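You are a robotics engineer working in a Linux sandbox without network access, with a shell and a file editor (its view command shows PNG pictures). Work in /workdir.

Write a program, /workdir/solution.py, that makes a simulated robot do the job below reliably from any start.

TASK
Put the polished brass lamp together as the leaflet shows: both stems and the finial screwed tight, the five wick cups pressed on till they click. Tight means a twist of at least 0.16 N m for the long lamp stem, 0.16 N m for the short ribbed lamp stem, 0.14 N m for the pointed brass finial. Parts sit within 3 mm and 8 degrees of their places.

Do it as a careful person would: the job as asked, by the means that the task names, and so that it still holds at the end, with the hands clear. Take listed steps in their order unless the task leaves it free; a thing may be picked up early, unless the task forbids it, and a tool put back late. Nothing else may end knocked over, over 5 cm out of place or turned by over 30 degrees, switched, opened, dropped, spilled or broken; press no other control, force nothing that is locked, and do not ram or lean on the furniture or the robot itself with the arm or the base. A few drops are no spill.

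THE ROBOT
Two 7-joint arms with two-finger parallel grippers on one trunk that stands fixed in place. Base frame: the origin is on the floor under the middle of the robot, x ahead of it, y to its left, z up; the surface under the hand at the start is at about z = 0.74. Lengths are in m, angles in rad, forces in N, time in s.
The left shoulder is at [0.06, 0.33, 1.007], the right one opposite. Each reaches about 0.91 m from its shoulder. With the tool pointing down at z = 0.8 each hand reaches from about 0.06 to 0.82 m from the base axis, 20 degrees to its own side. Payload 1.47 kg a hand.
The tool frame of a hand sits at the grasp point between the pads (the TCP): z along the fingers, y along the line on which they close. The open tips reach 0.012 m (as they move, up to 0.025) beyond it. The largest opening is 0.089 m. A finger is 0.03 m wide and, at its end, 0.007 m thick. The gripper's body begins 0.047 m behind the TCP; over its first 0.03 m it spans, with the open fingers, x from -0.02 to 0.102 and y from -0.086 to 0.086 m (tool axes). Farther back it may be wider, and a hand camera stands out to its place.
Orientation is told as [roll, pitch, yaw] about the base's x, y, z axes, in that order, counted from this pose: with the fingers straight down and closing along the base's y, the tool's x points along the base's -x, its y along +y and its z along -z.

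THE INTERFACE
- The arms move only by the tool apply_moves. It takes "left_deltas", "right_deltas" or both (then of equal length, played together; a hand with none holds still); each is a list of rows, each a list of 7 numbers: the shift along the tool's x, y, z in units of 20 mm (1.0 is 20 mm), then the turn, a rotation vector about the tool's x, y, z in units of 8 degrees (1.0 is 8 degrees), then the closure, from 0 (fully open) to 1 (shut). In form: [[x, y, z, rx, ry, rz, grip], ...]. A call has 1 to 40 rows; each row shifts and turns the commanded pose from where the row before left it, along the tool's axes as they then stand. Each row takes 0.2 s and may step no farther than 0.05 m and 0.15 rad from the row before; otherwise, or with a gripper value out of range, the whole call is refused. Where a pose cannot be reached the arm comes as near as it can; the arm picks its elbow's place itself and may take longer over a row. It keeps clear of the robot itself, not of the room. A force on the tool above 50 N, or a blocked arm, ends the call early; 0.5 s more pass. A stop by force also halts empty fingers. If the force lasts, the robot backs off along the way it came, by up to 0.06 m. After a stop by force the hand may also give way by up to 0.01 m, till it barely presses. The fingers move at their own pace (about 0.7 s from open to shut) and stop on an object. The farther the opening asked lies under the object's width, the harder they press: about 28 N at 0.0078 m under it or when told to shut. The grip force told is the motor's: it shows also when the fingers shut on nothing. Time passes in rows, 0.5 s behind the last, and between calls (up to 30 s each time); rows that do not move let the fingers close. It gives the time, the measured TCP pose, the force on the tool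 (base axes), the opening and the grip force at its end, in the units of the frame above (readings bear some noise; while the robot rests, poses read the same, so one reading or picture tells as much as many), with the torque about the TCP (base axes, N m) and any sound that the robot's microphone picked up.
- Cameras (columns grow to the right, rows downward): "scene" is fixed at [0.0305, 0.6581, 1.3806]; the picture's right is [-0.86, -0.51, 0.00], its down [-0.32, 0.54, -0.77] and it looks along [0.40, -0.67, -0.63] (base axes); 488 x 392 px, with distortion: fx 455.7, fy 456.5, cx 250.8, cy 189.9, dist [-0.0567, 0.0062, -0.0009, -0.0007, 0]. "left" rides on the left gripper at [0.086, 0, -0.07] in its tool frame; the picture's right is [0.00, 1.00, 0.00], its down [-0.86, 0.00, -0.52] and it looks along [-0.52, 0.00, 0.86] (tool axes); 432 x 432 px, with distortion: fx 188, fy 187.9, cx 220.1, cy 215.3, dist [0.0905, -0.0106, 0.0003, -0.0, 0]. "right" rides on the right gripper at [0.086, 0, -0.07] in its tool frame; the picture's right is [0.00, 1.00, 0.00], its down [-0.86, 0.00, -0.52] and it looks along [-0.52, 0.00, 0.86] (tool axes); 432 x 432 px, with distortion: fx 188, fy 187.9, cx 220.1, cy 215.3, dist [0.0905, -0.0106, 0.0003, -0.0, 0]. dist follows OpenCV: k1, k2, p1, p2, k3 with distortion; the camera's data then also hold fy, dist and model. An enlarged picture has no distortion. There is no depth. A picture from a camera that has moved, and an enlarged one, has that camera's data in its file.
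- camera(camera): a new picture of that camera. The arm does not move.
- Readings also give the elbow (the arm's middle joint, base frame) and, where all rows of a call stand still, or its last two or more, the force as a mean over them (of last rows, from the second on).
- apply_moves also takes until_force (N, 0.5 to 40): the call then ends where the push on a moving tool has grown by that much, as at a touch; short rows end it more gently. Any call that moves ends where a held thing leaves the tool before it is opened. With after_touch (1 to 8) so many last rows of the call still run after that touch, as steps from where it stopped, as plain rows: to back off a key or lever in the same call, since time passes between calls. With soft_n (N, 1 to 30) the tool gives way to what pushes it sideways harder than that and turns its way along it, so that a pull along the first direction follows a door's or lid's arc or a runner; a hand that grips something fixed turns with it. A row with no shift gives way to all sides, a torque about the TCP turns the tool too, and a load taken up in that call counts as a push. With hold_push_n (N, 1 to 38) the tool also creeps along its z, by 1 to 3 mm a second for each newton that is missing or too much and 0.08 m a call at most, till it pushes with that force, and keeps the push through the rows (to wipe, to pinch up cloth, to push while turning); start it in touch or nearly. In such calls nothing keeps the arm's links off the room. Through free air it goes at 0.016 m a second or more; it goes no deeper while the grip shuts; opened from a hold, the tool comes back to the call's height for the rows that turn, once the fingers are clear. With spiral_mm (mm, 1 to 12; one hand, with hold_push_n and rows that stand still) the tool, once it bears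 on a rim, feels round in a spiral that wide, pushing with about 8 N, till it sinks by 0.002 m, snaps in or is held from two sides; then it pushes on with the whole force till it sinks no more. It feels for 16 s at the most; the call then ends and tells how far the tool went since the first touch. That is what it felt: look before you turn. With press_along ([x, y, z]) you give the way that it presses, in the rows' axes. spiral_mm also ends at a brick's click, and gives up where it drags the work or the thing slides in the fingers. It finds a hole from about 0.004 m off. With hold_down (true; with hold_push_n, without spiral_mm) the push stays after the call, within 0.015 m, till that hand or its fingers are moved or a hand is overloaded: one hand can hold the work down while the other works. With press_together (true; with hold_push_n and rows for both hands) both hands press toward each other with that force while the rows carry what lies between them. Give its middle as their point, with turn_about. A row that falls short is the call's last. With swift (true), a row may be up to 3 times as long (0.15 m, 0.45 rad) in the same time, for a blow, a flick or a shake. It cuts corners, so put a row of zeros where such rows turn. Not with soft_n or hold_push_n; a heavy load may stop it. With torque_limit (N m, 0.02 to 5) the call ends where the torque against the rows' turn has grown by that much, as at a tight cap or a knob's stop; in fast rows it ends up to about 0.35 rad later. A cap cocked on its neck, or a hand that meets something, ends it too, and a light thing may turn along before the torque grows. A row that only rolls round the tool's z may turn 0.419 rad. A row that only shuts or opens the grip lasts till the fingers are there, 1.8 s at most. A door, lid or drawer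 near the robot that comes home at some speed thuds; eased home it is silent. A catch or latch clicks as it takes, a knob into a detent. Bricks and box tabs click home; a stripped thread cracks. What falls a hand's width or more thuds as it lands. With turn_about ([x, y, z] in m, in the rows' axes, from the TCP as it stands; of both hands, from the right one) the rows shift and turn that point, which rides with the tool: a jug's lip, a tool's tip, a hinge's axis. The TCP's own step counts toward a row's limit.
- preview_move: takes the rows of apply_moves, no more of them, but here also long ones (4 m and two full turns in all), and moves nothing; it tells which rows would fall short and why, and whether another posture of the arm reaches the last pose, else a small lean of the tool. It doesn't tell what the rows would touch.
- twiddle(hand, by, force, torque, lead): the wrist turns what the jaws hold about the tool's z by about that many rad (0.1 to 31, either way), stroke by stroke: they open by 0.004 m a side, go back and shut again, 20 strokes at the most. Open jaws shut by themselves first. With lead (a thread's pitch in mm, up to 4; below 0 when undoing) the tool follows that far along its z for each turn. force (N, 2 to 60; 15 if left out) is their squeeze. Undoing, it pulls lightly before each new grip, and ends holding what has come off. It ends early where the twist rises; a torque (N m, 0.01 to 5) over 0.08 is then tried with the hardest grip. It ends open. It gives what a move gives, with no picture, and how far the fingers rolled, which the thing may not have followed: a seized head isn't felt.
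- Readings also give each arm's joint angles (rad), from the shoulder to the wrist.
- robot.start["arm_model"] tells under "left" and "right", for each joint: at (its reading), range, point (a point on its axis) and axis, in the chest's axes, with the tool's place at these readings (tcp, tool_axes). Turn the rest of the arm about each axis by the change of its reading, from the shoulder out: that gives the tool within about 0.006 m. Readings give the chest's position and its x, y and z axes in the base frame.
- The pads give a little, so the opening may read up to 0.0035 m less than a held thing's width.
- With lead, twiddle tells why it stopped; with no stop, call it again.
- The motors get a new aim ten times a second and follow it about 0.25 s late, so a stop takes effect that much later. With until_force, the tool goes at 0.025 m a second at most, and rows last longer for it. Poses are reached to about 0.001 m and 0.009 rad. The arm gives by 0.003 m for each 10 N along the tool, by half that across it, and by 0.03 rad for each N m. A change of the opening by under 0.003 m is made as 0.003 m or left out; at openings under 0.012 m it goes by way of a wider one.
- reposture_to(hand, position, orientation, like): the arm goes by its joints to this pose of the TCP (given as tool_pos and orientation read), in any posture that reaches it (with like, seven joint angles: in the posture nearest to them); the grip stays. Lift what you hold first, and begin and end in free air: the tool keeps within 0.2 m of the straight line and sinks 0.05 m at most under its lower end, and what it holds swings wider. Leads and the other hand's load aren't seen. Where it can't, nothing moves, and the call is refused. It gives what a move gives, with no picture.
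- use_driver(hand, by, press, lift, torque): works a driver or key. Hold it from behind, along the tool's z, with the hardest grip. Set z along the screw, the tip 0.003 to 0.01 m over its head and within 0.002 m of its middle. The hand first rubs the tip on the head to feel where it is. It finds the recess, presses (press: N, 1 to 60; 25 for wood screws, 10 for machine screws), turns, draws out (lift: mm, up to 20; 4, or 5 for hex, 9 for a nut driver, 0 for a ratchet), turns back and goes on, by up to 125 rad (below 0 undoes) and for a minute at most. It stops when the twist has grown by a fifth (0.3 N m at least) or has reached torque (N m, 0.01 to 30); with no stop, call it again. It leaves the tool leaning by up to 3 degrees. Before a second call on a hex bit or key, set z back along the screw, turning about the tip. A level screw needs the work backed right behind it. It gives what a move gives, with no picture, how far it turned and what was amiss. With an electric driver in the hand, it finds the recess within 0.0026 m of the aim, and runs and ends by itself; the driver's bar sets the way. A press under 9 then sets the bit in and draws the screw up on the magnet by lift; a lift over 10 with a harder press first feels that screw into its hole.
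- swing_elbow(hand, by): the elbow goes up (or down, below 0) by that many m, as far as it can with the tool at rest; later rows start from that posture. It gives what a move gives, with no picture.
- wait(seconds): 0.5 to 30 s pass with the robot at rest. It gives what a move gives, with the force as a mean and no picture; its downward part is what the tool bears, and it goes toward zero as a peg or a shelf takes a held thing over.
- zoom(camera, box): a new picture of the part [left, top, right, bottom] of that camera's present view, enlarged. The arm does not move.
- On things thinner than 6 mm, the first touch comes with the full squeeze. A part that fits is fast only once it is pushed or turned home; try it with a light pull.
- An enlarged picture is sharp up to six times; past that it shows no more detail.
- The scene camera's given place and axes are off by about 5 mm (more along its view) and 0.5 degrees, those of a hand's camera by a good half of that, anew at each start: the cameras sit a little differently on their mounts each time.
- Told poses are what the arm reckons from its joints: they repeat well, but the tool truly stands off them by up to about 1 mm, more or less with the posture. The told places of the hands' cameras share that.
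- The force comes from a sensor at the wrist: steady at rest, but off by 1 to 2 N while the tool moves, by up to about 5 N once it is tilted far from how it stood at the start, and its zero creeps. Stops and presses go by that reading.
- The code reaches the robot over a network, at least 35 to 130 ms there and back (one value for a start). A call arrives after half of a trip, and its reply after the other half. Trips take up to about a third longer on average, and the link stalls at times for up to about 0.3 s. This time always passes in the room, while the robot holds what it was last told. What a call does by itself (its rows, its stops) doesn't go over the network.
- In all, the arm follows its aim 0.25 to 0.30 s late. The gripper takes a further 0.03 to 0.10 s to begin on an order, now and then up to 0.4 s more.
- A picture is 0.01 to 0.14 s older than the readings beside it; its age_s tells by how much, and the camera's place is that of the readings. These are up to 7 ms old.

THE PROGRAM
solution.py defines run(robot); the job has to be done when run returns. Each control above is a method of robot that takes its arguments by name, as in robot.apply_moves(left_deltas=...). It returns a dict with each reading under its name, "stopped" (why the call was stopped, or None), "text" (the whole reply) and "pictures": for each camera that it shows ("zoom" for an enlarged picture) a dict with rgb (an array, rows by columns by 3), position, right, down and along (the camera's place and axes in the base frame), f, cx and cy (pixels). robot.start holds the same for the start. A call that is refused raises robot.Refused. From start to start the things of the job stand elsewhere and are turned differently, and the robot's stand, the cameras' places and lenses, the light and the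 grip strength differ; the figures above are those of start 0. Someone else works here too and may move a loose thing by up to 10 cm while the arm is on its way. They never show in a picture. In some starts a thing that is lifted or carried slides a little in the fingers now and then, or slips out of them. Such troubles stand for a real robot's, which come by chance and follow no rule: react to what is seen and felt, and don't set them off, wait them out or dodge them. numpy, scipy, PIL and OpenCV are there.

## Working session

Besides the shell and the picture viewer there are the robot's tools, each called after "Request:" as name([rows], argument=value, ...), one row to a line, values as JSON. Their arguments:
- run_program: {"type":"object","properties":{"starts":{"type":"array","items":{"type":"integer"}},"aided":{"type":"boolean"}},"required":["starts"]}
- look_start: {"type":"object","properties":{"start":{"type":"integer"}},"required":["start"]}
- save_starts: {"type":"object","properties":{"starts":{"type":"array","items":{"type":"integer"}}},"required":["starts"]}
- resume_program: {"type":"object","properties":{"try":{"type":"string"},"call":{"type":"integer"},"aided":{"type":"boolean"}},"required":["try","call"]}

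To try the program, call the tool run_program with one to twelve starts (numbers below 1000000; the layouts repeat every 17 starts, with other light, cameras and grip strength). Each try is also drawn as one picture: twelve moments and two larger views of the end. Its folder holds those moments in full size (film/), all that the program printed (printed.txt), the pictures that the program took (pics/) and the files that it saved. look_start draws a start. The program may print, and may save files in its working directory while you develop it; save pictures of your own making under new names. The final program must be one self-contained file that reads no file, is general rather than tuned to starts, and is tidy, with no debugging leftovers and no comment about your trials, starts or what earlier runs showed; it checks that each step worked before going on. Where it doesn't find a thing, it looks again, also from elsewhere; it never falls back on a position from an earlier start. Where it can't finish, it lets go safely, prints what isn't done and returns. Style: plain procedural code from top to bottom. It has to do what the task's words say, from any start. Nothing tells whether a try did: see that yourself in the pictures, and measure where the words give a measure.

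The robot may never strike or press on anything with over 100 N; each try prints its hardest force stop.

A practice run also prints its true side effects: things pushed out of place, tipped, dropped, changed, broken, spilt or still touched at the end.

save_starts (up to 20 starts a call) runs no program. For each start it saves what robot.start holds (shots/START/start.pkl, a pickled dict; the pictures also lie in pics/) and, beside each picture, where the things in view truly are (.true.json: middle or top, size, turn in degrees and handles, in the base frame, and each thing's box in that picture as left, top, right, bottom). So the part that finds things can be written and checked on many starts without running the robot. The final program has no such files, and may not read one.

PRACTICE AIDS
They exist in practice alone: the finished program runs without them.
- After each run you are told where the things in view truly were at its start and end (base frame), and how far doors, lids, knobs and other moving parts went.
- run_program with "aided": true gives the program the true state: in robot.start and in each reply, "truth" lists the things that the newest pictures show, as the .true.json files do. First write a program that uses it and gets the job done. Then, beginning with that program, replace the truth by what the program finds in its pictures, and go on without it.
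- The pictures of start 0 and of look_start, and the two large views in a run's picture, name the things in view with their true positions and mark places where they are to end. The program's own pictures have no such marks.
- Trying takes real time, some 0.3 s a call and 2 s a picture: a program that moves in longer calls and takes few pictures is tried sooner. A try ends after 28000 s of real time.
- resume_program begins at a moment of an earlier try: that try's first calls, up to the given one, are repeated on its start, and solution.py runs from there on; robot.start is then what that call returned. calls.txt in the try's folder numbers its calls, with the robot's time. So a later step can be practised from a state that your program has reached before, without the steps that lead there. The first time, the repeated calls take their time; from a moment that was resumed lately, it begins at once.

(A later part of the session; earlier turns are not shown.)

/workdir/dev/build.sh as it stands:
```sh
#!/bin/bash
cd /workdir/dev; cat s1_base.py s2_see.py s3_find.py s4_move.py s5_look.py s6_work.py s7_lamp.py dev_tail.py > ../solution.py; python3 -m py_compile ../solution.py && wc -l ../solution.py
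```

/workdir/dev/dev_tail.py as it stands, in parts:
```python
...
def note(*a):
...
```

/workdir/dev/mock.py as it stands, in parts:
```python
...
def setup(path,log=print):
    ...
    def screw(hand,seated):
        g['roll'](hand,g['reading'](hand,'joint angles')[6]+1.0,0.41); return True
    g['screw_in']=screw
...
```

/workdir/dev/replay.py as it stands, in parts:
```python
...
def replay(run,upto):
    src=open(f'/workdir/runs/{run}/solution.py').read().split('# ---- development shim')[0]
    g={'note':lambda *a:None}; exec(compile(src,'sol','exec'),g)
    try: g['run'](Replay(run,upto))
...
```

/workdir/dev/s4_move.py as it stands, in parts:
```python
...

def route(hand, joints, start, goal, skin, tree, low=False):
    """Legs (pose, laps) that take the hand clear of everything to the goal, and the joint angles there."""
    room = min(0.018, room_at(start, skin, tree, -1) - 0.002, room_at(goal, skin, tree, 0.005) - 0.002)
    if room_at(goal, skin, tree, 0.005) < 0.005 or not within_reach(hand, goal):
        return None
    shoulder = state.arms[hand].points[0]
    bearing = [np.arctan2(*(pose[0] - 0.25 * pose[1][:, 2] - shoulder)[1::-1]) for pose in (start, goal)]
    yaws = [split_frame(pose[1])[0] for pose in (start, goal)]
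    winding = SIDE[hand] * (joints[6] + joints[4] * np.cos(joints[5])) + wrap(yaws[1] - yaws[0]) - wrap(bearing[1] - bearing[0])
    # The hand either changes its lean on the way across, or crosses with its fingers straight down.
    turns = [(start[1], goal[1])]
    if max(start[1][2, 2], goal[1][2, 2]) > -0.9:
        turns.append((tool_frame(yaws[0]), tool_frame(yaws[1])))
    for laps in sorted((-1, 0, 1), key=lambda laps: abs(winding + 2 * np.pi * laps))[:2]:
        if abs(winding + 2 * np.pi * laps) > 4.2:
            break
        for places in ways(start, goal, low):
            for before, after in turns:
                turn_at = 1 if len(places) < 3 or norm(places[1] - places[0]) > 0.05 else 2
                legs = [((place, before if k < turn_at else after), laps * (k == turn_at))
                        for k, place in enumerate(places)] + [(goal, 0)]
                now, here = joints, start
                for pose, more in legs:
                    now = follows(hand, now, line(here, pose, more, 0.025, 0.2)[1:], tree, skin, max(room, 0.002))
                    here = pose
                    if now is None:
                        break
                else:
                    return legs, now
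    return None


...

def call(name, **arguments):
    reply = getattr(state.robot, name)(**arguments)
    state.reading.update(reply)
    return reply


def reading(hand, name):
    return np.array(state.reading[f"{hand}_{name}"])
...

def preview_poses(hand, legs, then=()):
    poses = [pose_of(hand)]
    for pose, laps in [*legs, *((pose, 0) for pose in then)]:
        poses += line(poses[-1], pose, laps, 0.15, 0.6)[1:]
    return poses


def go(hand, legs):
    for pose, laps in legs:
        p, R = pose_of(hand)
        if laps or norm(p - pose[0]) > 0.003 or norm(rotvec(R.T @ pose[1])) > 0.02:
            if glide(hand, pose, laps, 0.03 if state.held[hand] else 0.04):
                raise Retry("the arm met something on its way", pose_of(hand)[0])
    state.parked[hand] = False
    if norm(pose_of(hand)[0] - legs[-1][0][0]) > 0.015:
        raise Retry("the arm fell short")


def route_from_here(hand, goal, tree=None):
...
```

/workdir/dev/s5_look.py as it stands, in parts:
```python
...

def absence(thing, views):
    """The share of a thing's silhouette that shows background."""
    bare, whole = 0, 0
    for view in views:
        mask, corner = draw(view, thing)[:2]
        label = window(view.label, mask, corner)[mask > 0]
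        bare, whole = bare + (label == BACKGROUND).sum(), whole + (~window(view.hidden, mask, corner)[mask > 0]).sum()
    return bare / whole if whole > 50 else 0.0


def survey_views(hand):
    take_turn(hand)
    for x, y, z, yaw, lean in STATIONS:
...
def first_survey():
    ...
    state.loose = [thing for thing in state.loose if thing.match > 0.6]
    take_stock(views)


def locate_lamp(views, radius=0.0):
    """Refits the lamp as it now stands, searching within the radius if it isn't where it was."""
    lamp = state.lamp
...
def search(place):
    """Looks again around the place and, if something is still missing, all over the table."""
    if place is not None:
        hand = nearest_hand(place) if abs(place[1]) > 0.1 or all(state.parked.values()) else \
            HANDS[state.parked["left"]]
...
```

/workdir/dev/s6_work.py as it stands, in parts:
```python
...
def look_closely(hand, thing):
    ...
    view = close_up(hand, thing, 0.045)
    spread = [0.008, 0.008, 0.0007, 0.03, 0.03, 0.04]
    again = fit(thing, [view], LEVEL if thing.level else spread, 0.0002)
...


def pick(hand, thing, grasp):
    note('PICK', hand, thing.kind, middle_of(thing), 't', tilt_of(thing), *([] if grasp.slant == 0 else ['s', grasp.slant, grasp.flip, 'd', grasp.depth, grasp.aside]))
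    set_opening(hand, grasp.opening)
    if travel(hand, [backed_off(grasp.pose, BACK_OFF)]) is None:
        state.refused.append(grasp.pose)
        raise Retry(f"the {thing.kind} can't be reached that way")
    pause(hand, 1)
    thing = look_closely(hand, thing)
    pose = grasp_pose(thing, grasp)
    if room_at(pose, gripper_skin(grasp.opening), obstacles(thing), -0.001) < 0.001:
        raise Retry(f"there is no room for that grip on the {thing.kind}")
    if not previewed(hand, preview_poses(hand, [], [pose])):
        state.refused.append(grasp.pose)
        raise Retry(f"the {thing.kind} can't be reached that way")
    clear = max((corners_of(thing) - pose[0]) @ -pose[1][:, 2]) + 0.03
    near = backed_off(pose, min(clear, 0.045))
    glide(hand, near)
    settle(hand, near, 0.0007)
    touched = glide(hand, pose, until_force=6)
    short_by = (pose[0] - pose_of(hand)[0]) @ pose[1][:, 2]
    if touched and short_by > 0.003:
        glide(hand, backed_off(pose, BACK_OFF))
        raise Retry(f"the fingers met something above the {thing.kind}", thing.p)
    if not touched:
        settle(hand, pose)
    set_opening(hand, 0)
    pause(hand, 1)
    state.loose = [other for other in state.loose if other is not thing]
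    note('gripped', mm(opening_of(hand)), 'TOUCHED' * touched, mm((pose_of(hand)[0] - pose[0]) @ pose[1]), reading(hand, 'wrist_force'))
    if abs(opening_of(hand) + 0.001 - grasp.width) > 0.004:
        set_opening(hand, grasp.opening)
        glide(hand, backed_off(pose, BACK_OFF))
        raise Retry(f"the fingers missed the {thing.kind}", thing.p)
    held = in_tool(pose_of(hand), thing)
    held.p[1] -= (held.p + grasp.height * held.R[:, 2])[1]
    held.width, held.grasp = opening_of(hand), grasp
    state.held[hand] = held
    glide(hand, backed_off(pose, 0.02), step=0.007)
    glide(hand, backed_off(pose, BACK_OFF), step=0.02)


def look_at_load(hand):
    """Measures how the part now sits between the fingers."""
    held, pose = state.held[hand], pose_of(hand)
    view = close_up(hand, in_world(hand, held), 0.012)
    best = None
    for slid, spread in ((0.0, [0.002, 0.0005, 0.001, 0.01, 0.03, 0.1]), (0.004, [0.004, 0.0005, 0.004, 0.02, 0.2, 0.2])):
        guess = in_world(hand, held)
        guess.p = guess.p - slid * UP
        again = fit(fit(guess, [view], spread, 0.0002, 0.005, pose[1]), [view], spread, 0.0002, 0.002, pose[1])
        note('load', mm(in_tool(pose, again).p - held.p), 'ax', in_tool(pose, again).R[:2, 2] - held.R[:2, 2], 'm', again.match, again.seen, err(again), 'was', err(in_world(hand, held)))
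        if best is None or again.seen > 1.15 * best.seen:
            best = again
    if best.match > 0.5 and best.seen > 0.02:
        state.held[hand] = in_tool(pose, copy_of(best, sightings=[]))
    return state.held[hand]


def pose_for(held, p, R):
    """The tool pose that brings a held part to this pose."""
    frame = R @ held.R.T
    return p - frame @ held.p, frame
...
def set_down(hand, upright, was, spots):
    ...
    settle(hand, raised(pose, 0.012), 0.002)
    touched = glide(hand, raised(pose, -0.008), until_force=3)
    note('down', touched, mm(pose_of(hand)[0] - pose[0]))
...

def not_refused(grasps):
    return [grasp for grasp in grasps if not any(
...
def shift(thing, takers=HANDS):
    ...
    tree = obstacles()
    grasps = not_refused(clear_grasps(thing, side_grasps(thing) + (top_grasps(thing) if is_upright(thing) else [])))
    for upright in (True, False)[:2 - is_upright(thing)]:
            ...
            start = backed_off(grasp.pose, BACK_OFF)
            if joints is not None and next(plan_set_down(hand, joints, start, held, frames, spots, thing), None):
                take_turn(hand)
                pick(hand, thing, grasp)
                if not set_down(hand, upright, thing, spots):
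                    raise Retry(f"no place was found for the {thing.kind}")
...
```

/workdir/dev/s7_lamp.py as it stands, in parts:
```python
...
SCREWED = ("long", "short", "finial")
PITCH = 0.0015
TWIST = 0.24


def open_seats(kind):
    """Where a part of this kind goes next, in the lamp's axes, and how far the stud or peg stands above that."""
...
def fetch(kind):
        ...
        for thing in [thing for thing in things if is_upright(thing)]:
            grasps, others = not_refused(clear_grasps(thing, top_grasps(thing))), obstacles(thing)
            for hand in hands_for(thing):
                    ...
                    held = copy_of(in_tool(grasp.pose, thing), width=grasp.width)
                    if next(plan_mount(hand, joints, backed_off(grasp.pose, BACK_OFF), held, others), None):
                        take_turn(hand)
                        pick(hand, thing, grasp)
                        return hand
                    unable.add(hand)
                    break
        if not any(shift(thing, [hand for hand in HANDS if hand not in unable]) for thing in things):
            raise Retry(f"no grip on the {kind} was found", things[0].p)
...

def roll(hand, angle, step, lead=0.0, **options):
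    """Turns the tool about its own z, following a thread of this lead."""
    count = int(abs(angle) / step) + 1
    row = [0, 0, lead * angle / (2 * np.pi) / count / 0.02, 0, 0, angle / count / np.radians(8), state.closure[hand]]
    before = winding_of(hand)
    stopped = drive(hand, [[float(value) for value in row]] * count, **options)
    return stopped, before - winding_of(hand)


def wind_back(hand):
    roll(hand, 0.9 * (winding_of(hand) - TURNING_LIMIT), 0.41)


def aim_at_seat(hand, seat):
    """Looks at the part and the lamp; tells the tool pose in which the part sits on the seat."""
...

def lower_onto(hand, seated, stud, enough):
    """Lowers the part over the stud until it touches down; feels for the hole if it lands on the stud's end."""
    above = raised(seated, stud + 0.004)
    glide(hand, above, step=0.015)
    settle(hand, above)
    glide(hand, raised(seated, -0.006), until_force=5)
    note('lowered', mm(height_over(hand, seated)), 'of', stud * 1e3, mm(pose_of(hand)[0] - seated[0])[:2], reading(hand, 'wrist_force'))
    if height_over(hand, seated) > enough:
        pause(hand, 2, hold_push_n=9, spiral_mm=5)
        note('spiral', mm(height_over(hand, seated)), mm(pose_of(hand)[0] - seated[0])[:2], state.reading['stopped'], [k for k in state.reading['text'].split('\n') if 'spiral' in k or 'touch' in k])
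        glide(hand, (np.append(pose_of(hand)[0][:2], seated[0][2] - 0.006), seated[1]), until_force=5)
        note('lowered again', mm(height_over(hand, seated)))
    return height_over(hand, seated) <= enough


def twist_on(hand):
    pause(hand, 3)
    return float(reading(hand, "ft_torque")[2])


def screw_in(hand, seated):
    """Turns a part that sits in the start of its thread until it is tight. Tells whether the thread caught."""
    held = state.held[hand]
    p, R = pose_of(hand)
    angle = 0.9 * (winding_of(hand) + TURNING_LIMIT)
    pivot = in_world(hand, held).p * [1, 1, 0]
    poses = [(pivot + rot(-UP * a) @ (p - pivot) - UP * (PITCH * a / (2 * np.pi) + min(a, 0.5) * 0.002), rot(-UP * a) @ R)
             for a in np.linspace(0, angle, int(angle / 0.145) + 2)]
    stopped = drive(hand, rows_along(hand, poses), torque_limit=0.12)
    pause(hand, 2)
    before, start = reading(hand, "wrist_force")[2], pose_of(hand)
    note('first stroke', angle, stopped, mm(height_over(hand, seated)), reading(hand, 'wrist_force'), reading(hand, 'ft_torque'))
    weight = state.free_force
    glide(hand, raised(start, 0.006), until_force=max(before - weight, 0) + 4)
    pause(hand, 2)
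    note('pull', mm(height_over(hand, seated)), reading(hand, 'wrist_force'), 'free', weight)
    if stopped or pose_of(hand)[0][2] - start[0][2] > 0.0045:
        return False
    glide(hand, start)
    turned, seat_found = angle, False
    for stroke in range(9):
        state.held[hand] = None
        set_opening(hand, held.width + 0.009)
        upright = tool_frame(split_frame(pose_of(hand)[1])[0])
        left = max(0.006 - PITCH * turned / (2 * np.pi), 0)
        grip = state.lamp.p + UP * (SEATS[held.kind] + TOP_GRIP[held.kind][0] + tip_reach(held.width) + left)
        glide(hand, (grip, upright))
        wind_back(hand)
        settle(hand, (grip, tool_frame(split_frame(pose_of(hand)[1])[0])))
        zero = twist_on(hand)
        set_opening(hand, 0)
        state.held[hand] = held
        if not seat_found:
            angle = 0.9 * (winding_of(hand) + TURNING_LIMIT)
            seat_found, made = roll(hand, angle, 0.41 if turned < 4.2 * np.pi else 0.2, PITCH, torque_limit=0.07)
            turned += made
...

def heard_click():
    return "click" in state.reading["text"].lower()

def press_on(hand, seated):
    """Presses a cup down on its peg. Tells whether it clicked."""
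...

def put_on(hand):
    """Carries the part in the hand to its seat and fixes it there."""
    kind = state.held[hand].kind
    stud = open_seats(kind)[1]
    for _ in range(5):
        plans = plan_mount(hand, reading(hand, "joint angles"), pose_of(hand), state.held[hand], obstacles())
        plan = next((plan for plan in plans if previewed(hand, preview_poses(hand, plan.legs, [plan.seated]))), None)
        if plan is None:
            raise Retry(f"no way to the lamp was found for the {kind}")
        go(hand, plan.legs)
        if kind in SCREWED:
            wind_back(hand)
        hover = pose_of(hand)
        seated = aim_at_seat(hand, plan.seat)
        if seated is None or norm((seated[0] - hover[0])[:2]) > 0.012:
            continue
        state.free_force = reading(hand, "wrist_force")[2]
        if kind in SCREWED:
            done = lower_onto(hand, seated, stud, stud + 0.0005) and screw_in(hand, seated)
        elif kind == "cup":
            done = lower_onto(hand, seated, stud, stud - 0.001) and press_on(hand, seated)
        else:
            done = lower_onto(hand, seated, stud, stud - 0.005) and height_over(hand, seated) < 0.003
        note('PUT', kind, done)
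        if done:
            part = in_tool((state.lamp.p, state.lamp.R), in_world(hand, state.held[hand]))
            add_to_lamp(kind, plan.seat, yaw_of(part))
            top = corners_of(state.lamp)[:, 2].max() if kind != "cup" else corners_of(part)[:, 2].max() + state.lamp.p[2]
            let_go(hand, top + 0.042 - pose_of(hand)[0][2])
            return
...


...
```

```bash
cd /workdir/dev; cp -r /workdir/dev /tmp/dev_backup_013 2>/dev/null; python3 - <<'E'
from ed import *
f='s4_move.py'
func(f,'line','''
def line(start, goal, swing=0.0, step=0.04, turn=0.13):
    """Poses from start to goal. Of the ways round, the yaw takes the one that is nearest to the swing."""
    (yaw, lean), (last_yaw, last_lean) = split_frame(start[1]), split_frame(goal[1])
    swing += wrap(last_yaw - yaw - swing)
    count = int(max(norm(goal[0] - start[0]) / step, np.hypot(swing, norm(last_lean - lean)) / turn)) + 1
    return [(start[0] + s * (goal[0] - start[0]),
             rot(UP * (yaw + s * swing)) @ FINGERS_DOWN @ rot(lean + s * (last_lean - lean)))
            for s in np.linspace(0, 1, count + 1)]
''')
func(f,'route','''
def route(hand, joints, start, goal, skin, tree, low=False):
    """Legs (pose, swing) that take the hand clear of everything to the goal, and the joint angles there."""
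    room = min(0.018, room_at(start, skin, tree, -1) - 0.002, room_at(goal, skin, tree, 0.005) - 0.002)
    if room_at(goal, skin, tree, 0.005) < 0.005 or not within_reach(hand, goal):
        return None
    shoulder = state.arms[hand].points[0]
    bearing = [np.arctan2(*(pose[0] - 0.25 * pose[1][:, 2] - shoulder)[1::-1]) for pose in (start, goal)]
    yaws = [split_frame(pose[1])[0] for pose in (start, goal)]
    winding = SIDE[hand] * (joints[6] + joints[4] * np.cos(joints[5])) - wrap(bearing[1] - bearing[0])
    # The hand either changes its lean on the way across, or crosses with its fingers straight down.
    turns = [(start[1], goal[1])]
    if max(start[1][2, 2], goal[1][2, 2]) > -0.9:
        turns.append((tool_frame(yaws[0]), tool_frame(yaws[1])))
    swings = wrap(yaws[1] - yaws[0]) + 2 * np.pi * np.array([-1, 0, 1])
    for swing in sorted(swings[abs(winding + swings) < 4.2], key=lambda swing: abs(winding + swing)):
        for places in ways(start, goal, low):
            for before, after in turns:
                turn_at = 1 if len(places) < 3 or norm(places[1] - places[0]) > 0.05 else 2
                legs = [((place, before if k < turn_at else after), swing * (k == turn_at))
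                        for k, place in enumerate(places)] + [(goal, 0.0)]
                now, here = joints, start
                for pose, part in legs:
                    now = follows(hand, now, line(here, pose, part, 0.025, 0.2)[1:], tree, skin, max(room, 0.002))
                    here = pose
                    if now is None:
                        break
                else:
                    return legs, now
    return None
''')
func(f,'call','''
def call(name, **arguments):
    reply = getattr(state.robot, name)(**arguments)
    state.reading.update(reply)
    state.sounds += str(reply.get("heard", ""))
    return reply
''')
func(f,'glide','''
def glide(hand, goal, swing=0.0, step=0.04, **options):
    return drive(hand, rows_along(hand, line(pose_of(hand), goal, swing, step)), **options)
''')
func(f,'settle','''
def settle(hand, goal, within=0.0005):
    """Corrects the pose until it reads as asked; by less than the error, as the joints stick and then jump."""
    for _ in range(3):
        p, R = pose_of(hand)
        askew = norm(rotvec(R.T @ goal[1])) > 0.012
        if norm(p - goal[0]) < within and not askew:
            return
        glide(hand, (p + 0.7 * (goal[0] - p), goal[1] if askew else R))


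def force_on(hand):
    return reading(hand, "wrist_force")


def bear(hand, idle, force, travel, until=lambda: False):
    """Creeps until the hand pushes straight down with this force, or pulls up if it is below zero.

    idle is the reading of the force without touch. Tells whether the force was met within the travel.
    """
    start = pose_of(hand)[0][2]
    for _ in range(14):
        p, R = pose_of(hand)
        excess = force_on(hand) - idle - force * UP
        if excess[2] * np.sign(force) > -0.5 or until():
            return True
        if abs(p[2] - start) > travel:
            return False
        step = np.clip(excess[2] * 0.0004 - 0.0003 * np.sign(force), -0.002, 0.002)
        aside = np.clip(excess[:2] * 0.00012, -0.0006, 0.0006)
        drive(hand, rows_along(hand, [(p, R)] + [(p + np.append(aside, step), R)] * 2))
    return False
''')
func(f,'preview_poses','''
def preview_poses(hand, legs, then=()):
    poses = [pose_of(hand)]
    for pose, swing in [*legs, *((pose, 0.0) for pose in then)]:
        poses += line(poses[-1], pose, swing, 0.15, 0.6)[1:]
    return poses
''')
func(f,'go','''
def go(hand, legs):
    state.parked[hand] = False
    for pose, swing in legs:
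        p, R = pose_of(hand)
        if abs(swing) > 1 or norm(p - pose[0]) > 0.003 or norm(rotvec(R.T @ pose[1])) > 0.02:
            if glide(hand, pose, swing, 0.03 if state.held[hand] else 0.04):
                raise Retry("the arm met something on its way", pose_of(hand)[0])
    if norm(pose_of(hand)[0] - legs[-1][0][0]) > 0.015:
        raise Retry("the arm fell short")
''')
func(f,'travel','''
def travel(hand, goals, then=()):
    """Goes to the first of the goals that can be reached, and from it the further poses; tells which, or None."""
    tree = obstacles()
    for k, goal in enumerate(goals):
        found = route_from_here(hand, goal, tree)
        if found and previewed(hand, preview_poses(hand, found[0], then)):
            go(hand, found[0])
            return k
    return None
''')

f='s5_look.py'
func(f,'absence','''
def absence(thing, views):
    """The share of a thing's silhouette, without its outermost millimetre, that shows background."""
    bare, whole = 0, 0
    for view in views:
        mask, corner = draw(view, thing)[:2]
        size = 2 * int(min(0.001 * view.f / project(view, middle_of(thing))[1], 9) + 0.5) + 1
        inner = cv2.erode(mask, cv2.getStructuringElement(cv2.MORPH_ELLIPSE, (size, size))) > 0
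        bare += (window(view.label, mask, corner)[inner] == BACKGROUND).sum()
        whole += (~window(view.hidden, mask, corner)[inner]).sum()
    return bare / whole if whole > 50 else 0.0
''')
sub(f,'''    if place is not None:
        hand = nearest_hand(place)''','''    if not state.surveyed:
        return
    if place is not None:
        hand = nearest_hand(place)''')
sub(f,'''    take_stock(views)


def locate_lamp''','''    take_stock(views)
    state.surveyed = True


def locate_lamp''')

f='s6_work.py'
sub(f,"spread = [0.008, 0.008, 0.0007, 0.03, 0.03, 0.04]","spread = [0.008, 0.008, 0.0003, 0.015, 0.015, 0.04]")
func(f,'pick','''
def pick(hand, thing, grasp):
    """Takes the part and lifts it. Tells whether the arm could get there."""
    note('PICK', hand, thing.kind, middle_of(thing), 't', tilt_of(thing), *([] if grasp.slant == 0 else ['s', grasp.slant, grasp.flip, 'd', grasp.depth, grasp.aside]))
    take_turn(hand)
    set_opening(hand, grasp.opening)
    if travel(hand, [backed_off(grasp.pose, BACK_OFF)], [grasp.pose]) is None:
        return False
    pause(hand, 1)
    thing = look_closely(hand, thing)
    pose = grasp_pose(thing, grasp)
    if room_at(pose, gripper_skin(grasp.opening), obstacles(thing), -0.001) < 0.001:
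        raise Retry(f"there is no room for that grip on the {thing.kind}")
    near = backed_off(pose, min(max((corners_of(thing) - pose[0]) @ -pose[1][:, 2]) + 0.03, 0.045))
    touched = glide(hand, near, until_force=6)
    if not touched:
        settle(hand, near, 0.001)
        touched = glide(hand, pose, until_force=6)
    if not touched:
        settle(hand, pose)
    held = in_tool(pose_of(hand), thing)
    if (pose[0] - pose_of(hand)[0]) @ pose[1][:, 2] > 0.003:
        trouble = "met something above"
    else:
        set_opening(hand, 0)
        pause(hand, 1)
        held = in_tool(pose_of(hand), thing)
        held.p[1] -= (held.p + grasp.height * held.R[:, 2])[1]
        trouble = "missed" if abs(opening_of(hand) + 0.001 - grasp.width) > 0.004 else None
        note('gripped', mm(opening_of(hand)), 'TOUCHED' * touched, mm((pose_of(hand)[0] - pose[0]) @ pose[1]), reading(hand, 'wrist_force'))
    state.loose = [other for other in state.loose if other is not thing]
    if not trouble:
        gripped = in_world(hand, held)
        view = close_up(hand, gripped, 0.012)
        note('absence', absence(gripped, [view]), err(gripped))
        trouble = "took a poor hold of" if absence(gripped, [view]) > 0.15 else None
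    if trouble:
        set_opening(hand, grasp.opening)
        glide(hand, backed_off(pose, BACK_OFF), step=0.02)
        raise Retry(f"the fingers {trouble} the {thing.kind}", thing.p)
    held.width, held.grasp = opening_of(hand), grasp
    state.held[hand] = held
    glide(hand, backed_off(pose, 0.02), step=0.007)
    glide(hand, backed_off(pose, BACK_OFF), step=0.02)
    return True
''')
func(f,'look_at_load','''
def look_at_load(hand):
    """Measures how the part now sits between the fingers; a tilt is only believed if it is plain to see."""
    held, pose = state.held[hand], pose_of(hand)
    view = close_up(hand, in_world(hand, held), 0.014)
    spin = 0.05 if held.kind in ("ring", "bowl") else 0.003
    fits = []
    for slid, spread in ((0.0, [0.0004, 0.0003, 0.002, 0.003, 0.004 + 0.02 * held.grasp.slant, spin]),
                         (0.004, [0.004, 0.0005, 0.004, 0.01, 0.2, spin])):
        guess = in_world(hand, held)
        guess.p = guess.p - slid * UP
        fits.append(fit(guess, [view], spread, 0.0004, 0.004, pose[1]))
        again = fits[-1]
        note('load', mm(in_tool(pose, again).p - held.p), 'ax', in_tool(pose, again).R[:2, 2] - held.R[:2, 2], 'm', again.match, again.seen, 'abs', absence(again, [view]), err(again), 'was', err(in_world(hand, held)))
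    firm, loose = fits
    best = loose if firm.match < 0.6 and loose.match > 0.75 and loose.seen > 1.4 * firm.seen else firm
    if best.match > 0.6 and best.seen > 0.025:
        state.held[hand] = in_tool(pose, copy_of(best, sightings=[]))
    return state.held[hand]
''')
sub(f,"raised(pose, -0.008), until_force=3)","raised(pose, -0.012), until_force=3)")
func(f,'not_refused','')
sub(f,"grasps = not_refused(clear_grasps(thing, side_grasps(thing) + (top_grasps(thing) if is_upright(thing) else [])))","grasps = clear_grasps(thing, side_grasps(thing) + (top_grasps(thing) if is_upright(thing) else []))")
sub(f,'''            if joints is not None and next(plan_set_down(hand, joints, start, held, frames, spots, thing), None):
                take_turn(hand)
                pick(hand, thing, grasp)
                if not''','''            if (joints is not None and next(plan_set_down(hand, joints, start, held, frames, spots, thing), None)
                    and pick(hand, thing, grasp)):
                if not''')

f='s7_lamp.py'
sub(f,"not_refused(clear_grasps(thing, top_grasps(thing))), obstacles","clear_grasps(thing, top_grasps(thing)), obstacles")
sub(f,'''                    if next(plan_mount(hand, joints, backed_off(grasp.pose, BACK_OFF), held, others), None):
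                        take_turn(hand)
                        pick(hand, thing, grasp)
                        return hand
                    unable.add(hand)
                    break
''','''                    if not next(plan_mount(hand, joints, backed_off(grasp.pose, BACK_OFF), held, others), None):
                        unable.add(hand)
                        break
                    if pick(hand, thing, grasp):
                        return hand
''')
func(f,'roll','''
def roll(hand, angle, step, lead=0.0, **options):
    """Turns the tool about its own z, following a thread of this lead. Tells whether it stopped, and the angle made."""
    count = int(abs(angle) / step) + 1
    row = [0, 0, lead * angle / (2 * np.pi) / count / 0.02, 0, 0, angle / count / np.radians(8), state.closure[hand]]
    winding, yaw = winding_of(hand), split_frame(pose_of(hand)[1])[0]
    stopped = drive(hand, [[float(value) for value in row]] * count, **options)
    made = winding - winding_of(hand)
    return stopped, made + wrap(yaw - split_frame(pose_of(hand)[1])[0] - made)


def room_to_turn(hand):
    return 0.92 * (winding_of(hand) + TURNING_LIMIT)
''')
func(f,'wind_back','''
def wind_back(hand):
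    roll(hand, min(0.92 * (winding_of(hand) - TURNING_LIMIT), 0), 0.41)
''')
func(f,'lower_onto','''
def lower_onto(hand, seated, stud, enough):
    """Lowers the part over the stud until it touches down; feels for the hole if it lands on the stud's end."""
    above = raised(seated, stud + 0.005)
    if not glide(hand, above, until_force=5):
        settle(hand, above)
        glide(hand, raised(seated, -0.006), step=0.003, until_force=5)
    note('lowered', mm(height_over(hand, seated)), 'of', stud * 1e3, mm(pose_of(hand)[0] - seated[0])[:2], reading(hand, 'wrist_force'))
    if height_over(hand, seated) > enough and not clicked():
        pause(hand, 2, hold_push_n=9, spiral_mm=5)
        note('spiral', mm(height_over(hand, seated)), mm(pose_of(hand)[0] - seated[0])[:2], state.reading['stopped'], [k for k in state.reading['text'].split('\\n') if 'spiral' in k or 'touch' in k])
        glide(hand, (np.append(pose_of(hand)[0][:2], seated[0][2] - 0.006), seated[1]), step=0.003, until_force=5)
        note('lowered again', mm(height_over(hand, seated)), reading(hand, 'wrist_force'))
    return height_over(hand, seated) <= enough or clicked()
''')
func(f,'twist_on','''
def twist_on(hand):
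    pause(hand, 2)
    return float(reading(hand, "ft_torque")[2])


def holds_fast(hand, idle):
    """Tries the part in the fingers with a light pull."""
    return bear(hand, idle, -3.0, 0.0028)


def start_thread(hand, idle):
    """Gives a part that sits on its stud a first turn. Tells the angle made, or None if the thread did not catch."""
    p, R = pose_of(hand)
    angle = room_to_turn(hand)
    pivot = in_world(hand, state.held[hand]).p * [1, 1, 0]
    poses = [(pivot + rot(-UP * a) @ (p - pivot) - UP * (PITCH * a / (2 * np.pi) + min(a, 0.5) * 0.002), rot(-UP * a) @ R)
             for a in np.linspace(0, angle, int(angle / 0.145) + 2)]
    stopped = drive(hand, rows_along(hand, poses), torque_limit=0.15)
    note('first stroke', angle, stopped, reading(hand, 'wrist_force'), reading(hand, 'ft_torque'), 'idle', idle)
    z = pose_of(hand)[0][2]
    caught = holds_fast(hand, idle)
    note('pull', caught, mm(pose_of(hand)[0][2] - z), reading(hand, 'wrist_force'))
    return angle if caught else None


def grip_anew(hand, kind, axis, turned):
    """Lets go of a screwed part, turns back and grips it again. Tells the force and the twist read without touch."""
    set_opening(hand, TOP_GRIP[kind][1] + 0.011)
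    wind_back(hand)
    thread = max(THREAD_LENGTH - PITCH * turned / (2 * np.pi), 0)
    height = state.lamp.p[2] + SEATS[kind] + thread + TOP_GRIP[kind][0] + tip_reach(TOP_GRIP[kind][1])
    settle(hand, (np.append(axis, height), tool_frame(split_frame(pose_of(hand)[1])[0])), 0.0007)
    zero, idle = twist_on(hand), force_on(hand)
    set_opening(hand, 0)
    if abs(opening_of(hand) + 0.001 - TOP_GRIP[kind][1]) > 0.004:
        let_go(hand, 0.1, TOP_GRIP[kind][1])
        raise Retry(f"the {kind} is not on its stud", state.lamp.p)
    return idle, zero
''')
func(f,'screw_in','''
def screw_in(hand, idle):
    """Screws a part on till it is tight; tells whether the thread caught.

    For the last turn the hand presses down, so that the foot doesn't turn along on the felt.
    """
    kind = state.held[hand].kind
    turned = start_thread(hand, idle)
    if turned is None:
        return False
    state.held[hand], stopped = None, False
    while turned < 2 * np.pi * THREAD_LENGTH / PITCH + 12:
        idle, zero = grip_anew(hand, kind, pose_of(hand)[0][:2], turned)
        if not stopped and turned < FREE_RUN - 1:
            stopped, made = roll(hand, min(room_to_turn(hand), FREE_RUN - turned), 0.41, PITCH, torque_limit=0.15)
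            turned += made
            note('stroke', stopped, turned / 2 / np.pi, reading(hand, 'wrist_force'), reading(hand, 'ft_torque'), 'zero', zero, opening_of(hand), winding_of(hand))
            continue
        twist = 0.0
        for _ in range(12):
            bear(hand, idle, 11, 0.003)
            if abs(twist) < 0.06:
                turned += roll(hand, room_to_turn(hand), 0.1, PITCH, torque_limit=0.11)[1]
            else:
                turned += roll(hand, np.clip((TWIST + 0.03 - twist) / 1.6, 0.05, 0.16), 0.05)[1]
            twist = twist_on(hand) - zero
            note('twist', twist, turned / 2 / np.pi, reading(hand, 'wrist_force') - idle, winding_of(hand))
            if twist > TWIST:
                state.lamp.p[:2] = pose_of(hand)[0][:2]
                if turned < 0.6 * FREE_RUN:
                    raise Stuck(f"the {kind} jams on its thread")
                return True
            if room_to_turn(hand) < 0.4:
                break
    raise Stuck(f"the {kind} does not get tight")
''')
func(f,'heard_click','''
def clicked():
    return "snap" in state.sounds or "click" in state.sounds
''')
func(f,'press_on','''
def press_on(hand):
    """Lets go of a cup on its peg and presses on its rim till it clicks. If it isn't fast, it is taken back."""
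    held, gripping = state.held[hand], pose_of(hand)
    over_rim = OUTLINES["cup"][-1][0] / 1000 - TOP_GRIP["cup"][0]
    let_go(hand, over_rim + 0.008)
    if not clicked():
        set_opening(hand, 0.022)
        settle(hand, raised(gripping, over_rim + 0.008), 0.001)
        idle = force_on(hand)
        if not glide(hand, raised(gripping, over_rim - 0.007), step=0.002, until_force=4):
            glide(hand, raised(gripping, 0.1))
            raise Retry("the cup fell off its peg", gripping[0])
        note('rim', mm(pose_of(hand)[0] - gripping[0]), clicked())
        bear(hand, idle, 43, 0.012, clicked)
        note('press', mm(pose_of(hand)[0] - gripping[0]), force_on(hand) - idle, state.sounds, opening_of(hand))
        glide(hand, raised(gripping, over_rim + 0.012), step=0.01)
    if clicked():
        return True
    set_opening(hand, held.width + 0.012)
    glide(hand, gripping, until_force=4)
    idle = force_on(hand)
    set_opening(hand, 0)
    state.held[hand] = held
    return holds_fast(hand, idle)
''')
func(f,'put_on','''
def put_on(hand):
    """Carries the part in the hand to its seat and fixes it there."""
    kind, width = state.held[hand].kind, state.held[hand].width
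    stud = open_seats(kind)[1]
    # After a miss, the aim is moved to either side along the way in which the fingers don't centre the part.
    asides = [0.0, 0.0, 0.0016, -0.0016]
    for _ in range(7):
        plans = plan_mount(hand, reading(hand, "joint angles"), pose_of(hand), state.held[hand], obstacles())
        plan = next((plan for plan in plans if previewed(hand, preview_poses(hand, plan.legs, [plan.seated]))), None)
        if plan is None:
            raise Retry(f"no way to the lamp was found for the {kind}")
        go(hand, plan.legs)
        if kind in SCREWED:
            wind_back(hand)
        hover = pose_of(hand)
        seated = aim_at_seat(hand, plan.seat)
        if seated is None or norm((seated[0] - hover[0])[:2]) > 0.012:
            continue
        seated = seated[0] + asides.pop(0) * seated[1][:, 0], seated[1]
        part = in_tool((state.lamp.p, state.lamp.R), copy_of(state.held[hand], R=seated[1] @ state.held[hand].R))
        idle, state.sounds = force_on(hand), ""
        if kind in SCREWED:
            done = lower_onto(hand, seated, stud, stud + 0.003) and screw_in(hand, idle)
        elif kind == "cup":
            done = lower_onto(hand, seated, stud, 0.0035) and press_on(hand)
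        else:
            done = lower_onto(hand, seated, stud, 0.006)
        note('PUT', kind, done)
        if done:
            add_to_lamp(kind, plan.seat, yaw_of(part))
            top = corners_of(state.lamp)[:, 2].max() if kind != "cup" else pose_of(hand)[0][2]
            let_go(hand, top + 0.042 - pose_of(hand)[0][2], width)
            return
        if glide(hand, raised(pose_of(hand), stud + 0.012 - height_over(hand, seated)), step=0.003, until_force=8):
            raise Stuck(f"the {kind} sticks on the lamp")
        if kind in SCREWED:
            wind_back(hand)
        if not asides:
            break
    raise Retry(f"the {kind} did not go on")
''')
sub(f,"PITCH = 0.0015\n","PITCH = 0.0015\nTHREAD_LENGTH = 0.006\n# The angle through which a part is sure to run freely on its thread.\nFREE_RUN = 3.1 * 2 * np.pi\n")
sub(f,'state.refused, state.warned, state.table_height = [], False, TABLE_HEIGHT','state.surveyed, state.warned, state.sounds, state.table_height = False, False, "", TABLE_HEIGHT')
func('s6_work.py','let_go','''
def let_go(hand, back, width=None):
    state.held[hand] = None
    set_opening(hand, (width or opening_of(hand)) + 0.013)
    pose = pose_of(hand)
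    glide(hand, backed_off(pose, min(back, 0.022)), step=0.01)
    if back > 0.025:
        glide(hand, backed_off(pose, back))
''')
E
grep -n "laps\|refused\|free_force" s?_*.py; ./build.sh
```

```text
1889 ../solution.py
```

```bash
cd /workdir/dev; sed -i "s/g={'note':lambda \*a:None}; exec/g={'note':lambda *a:None,'mm':lambda a:0,'err':lambda t:''}; exec/" replay.py; sed -i "s/g\['reading'\](hand,'joint angles')\[6\]+1.0/g['winding_of'](hand)+1.0/" mock.py; python3 mem.py; free -m
```

```text
395.328 ['VmRSS:\t  289316 kB\n', 'RssAnon:\t  229980 kB\n', 'RssFile:\t   59336 kB\n', 'RssShmem:\t       0 kB\n']
               total        used        free      shared  buff/cache   available
Mem:            3984         342        3496          13         370        3642
Swap:              0           0           0
```

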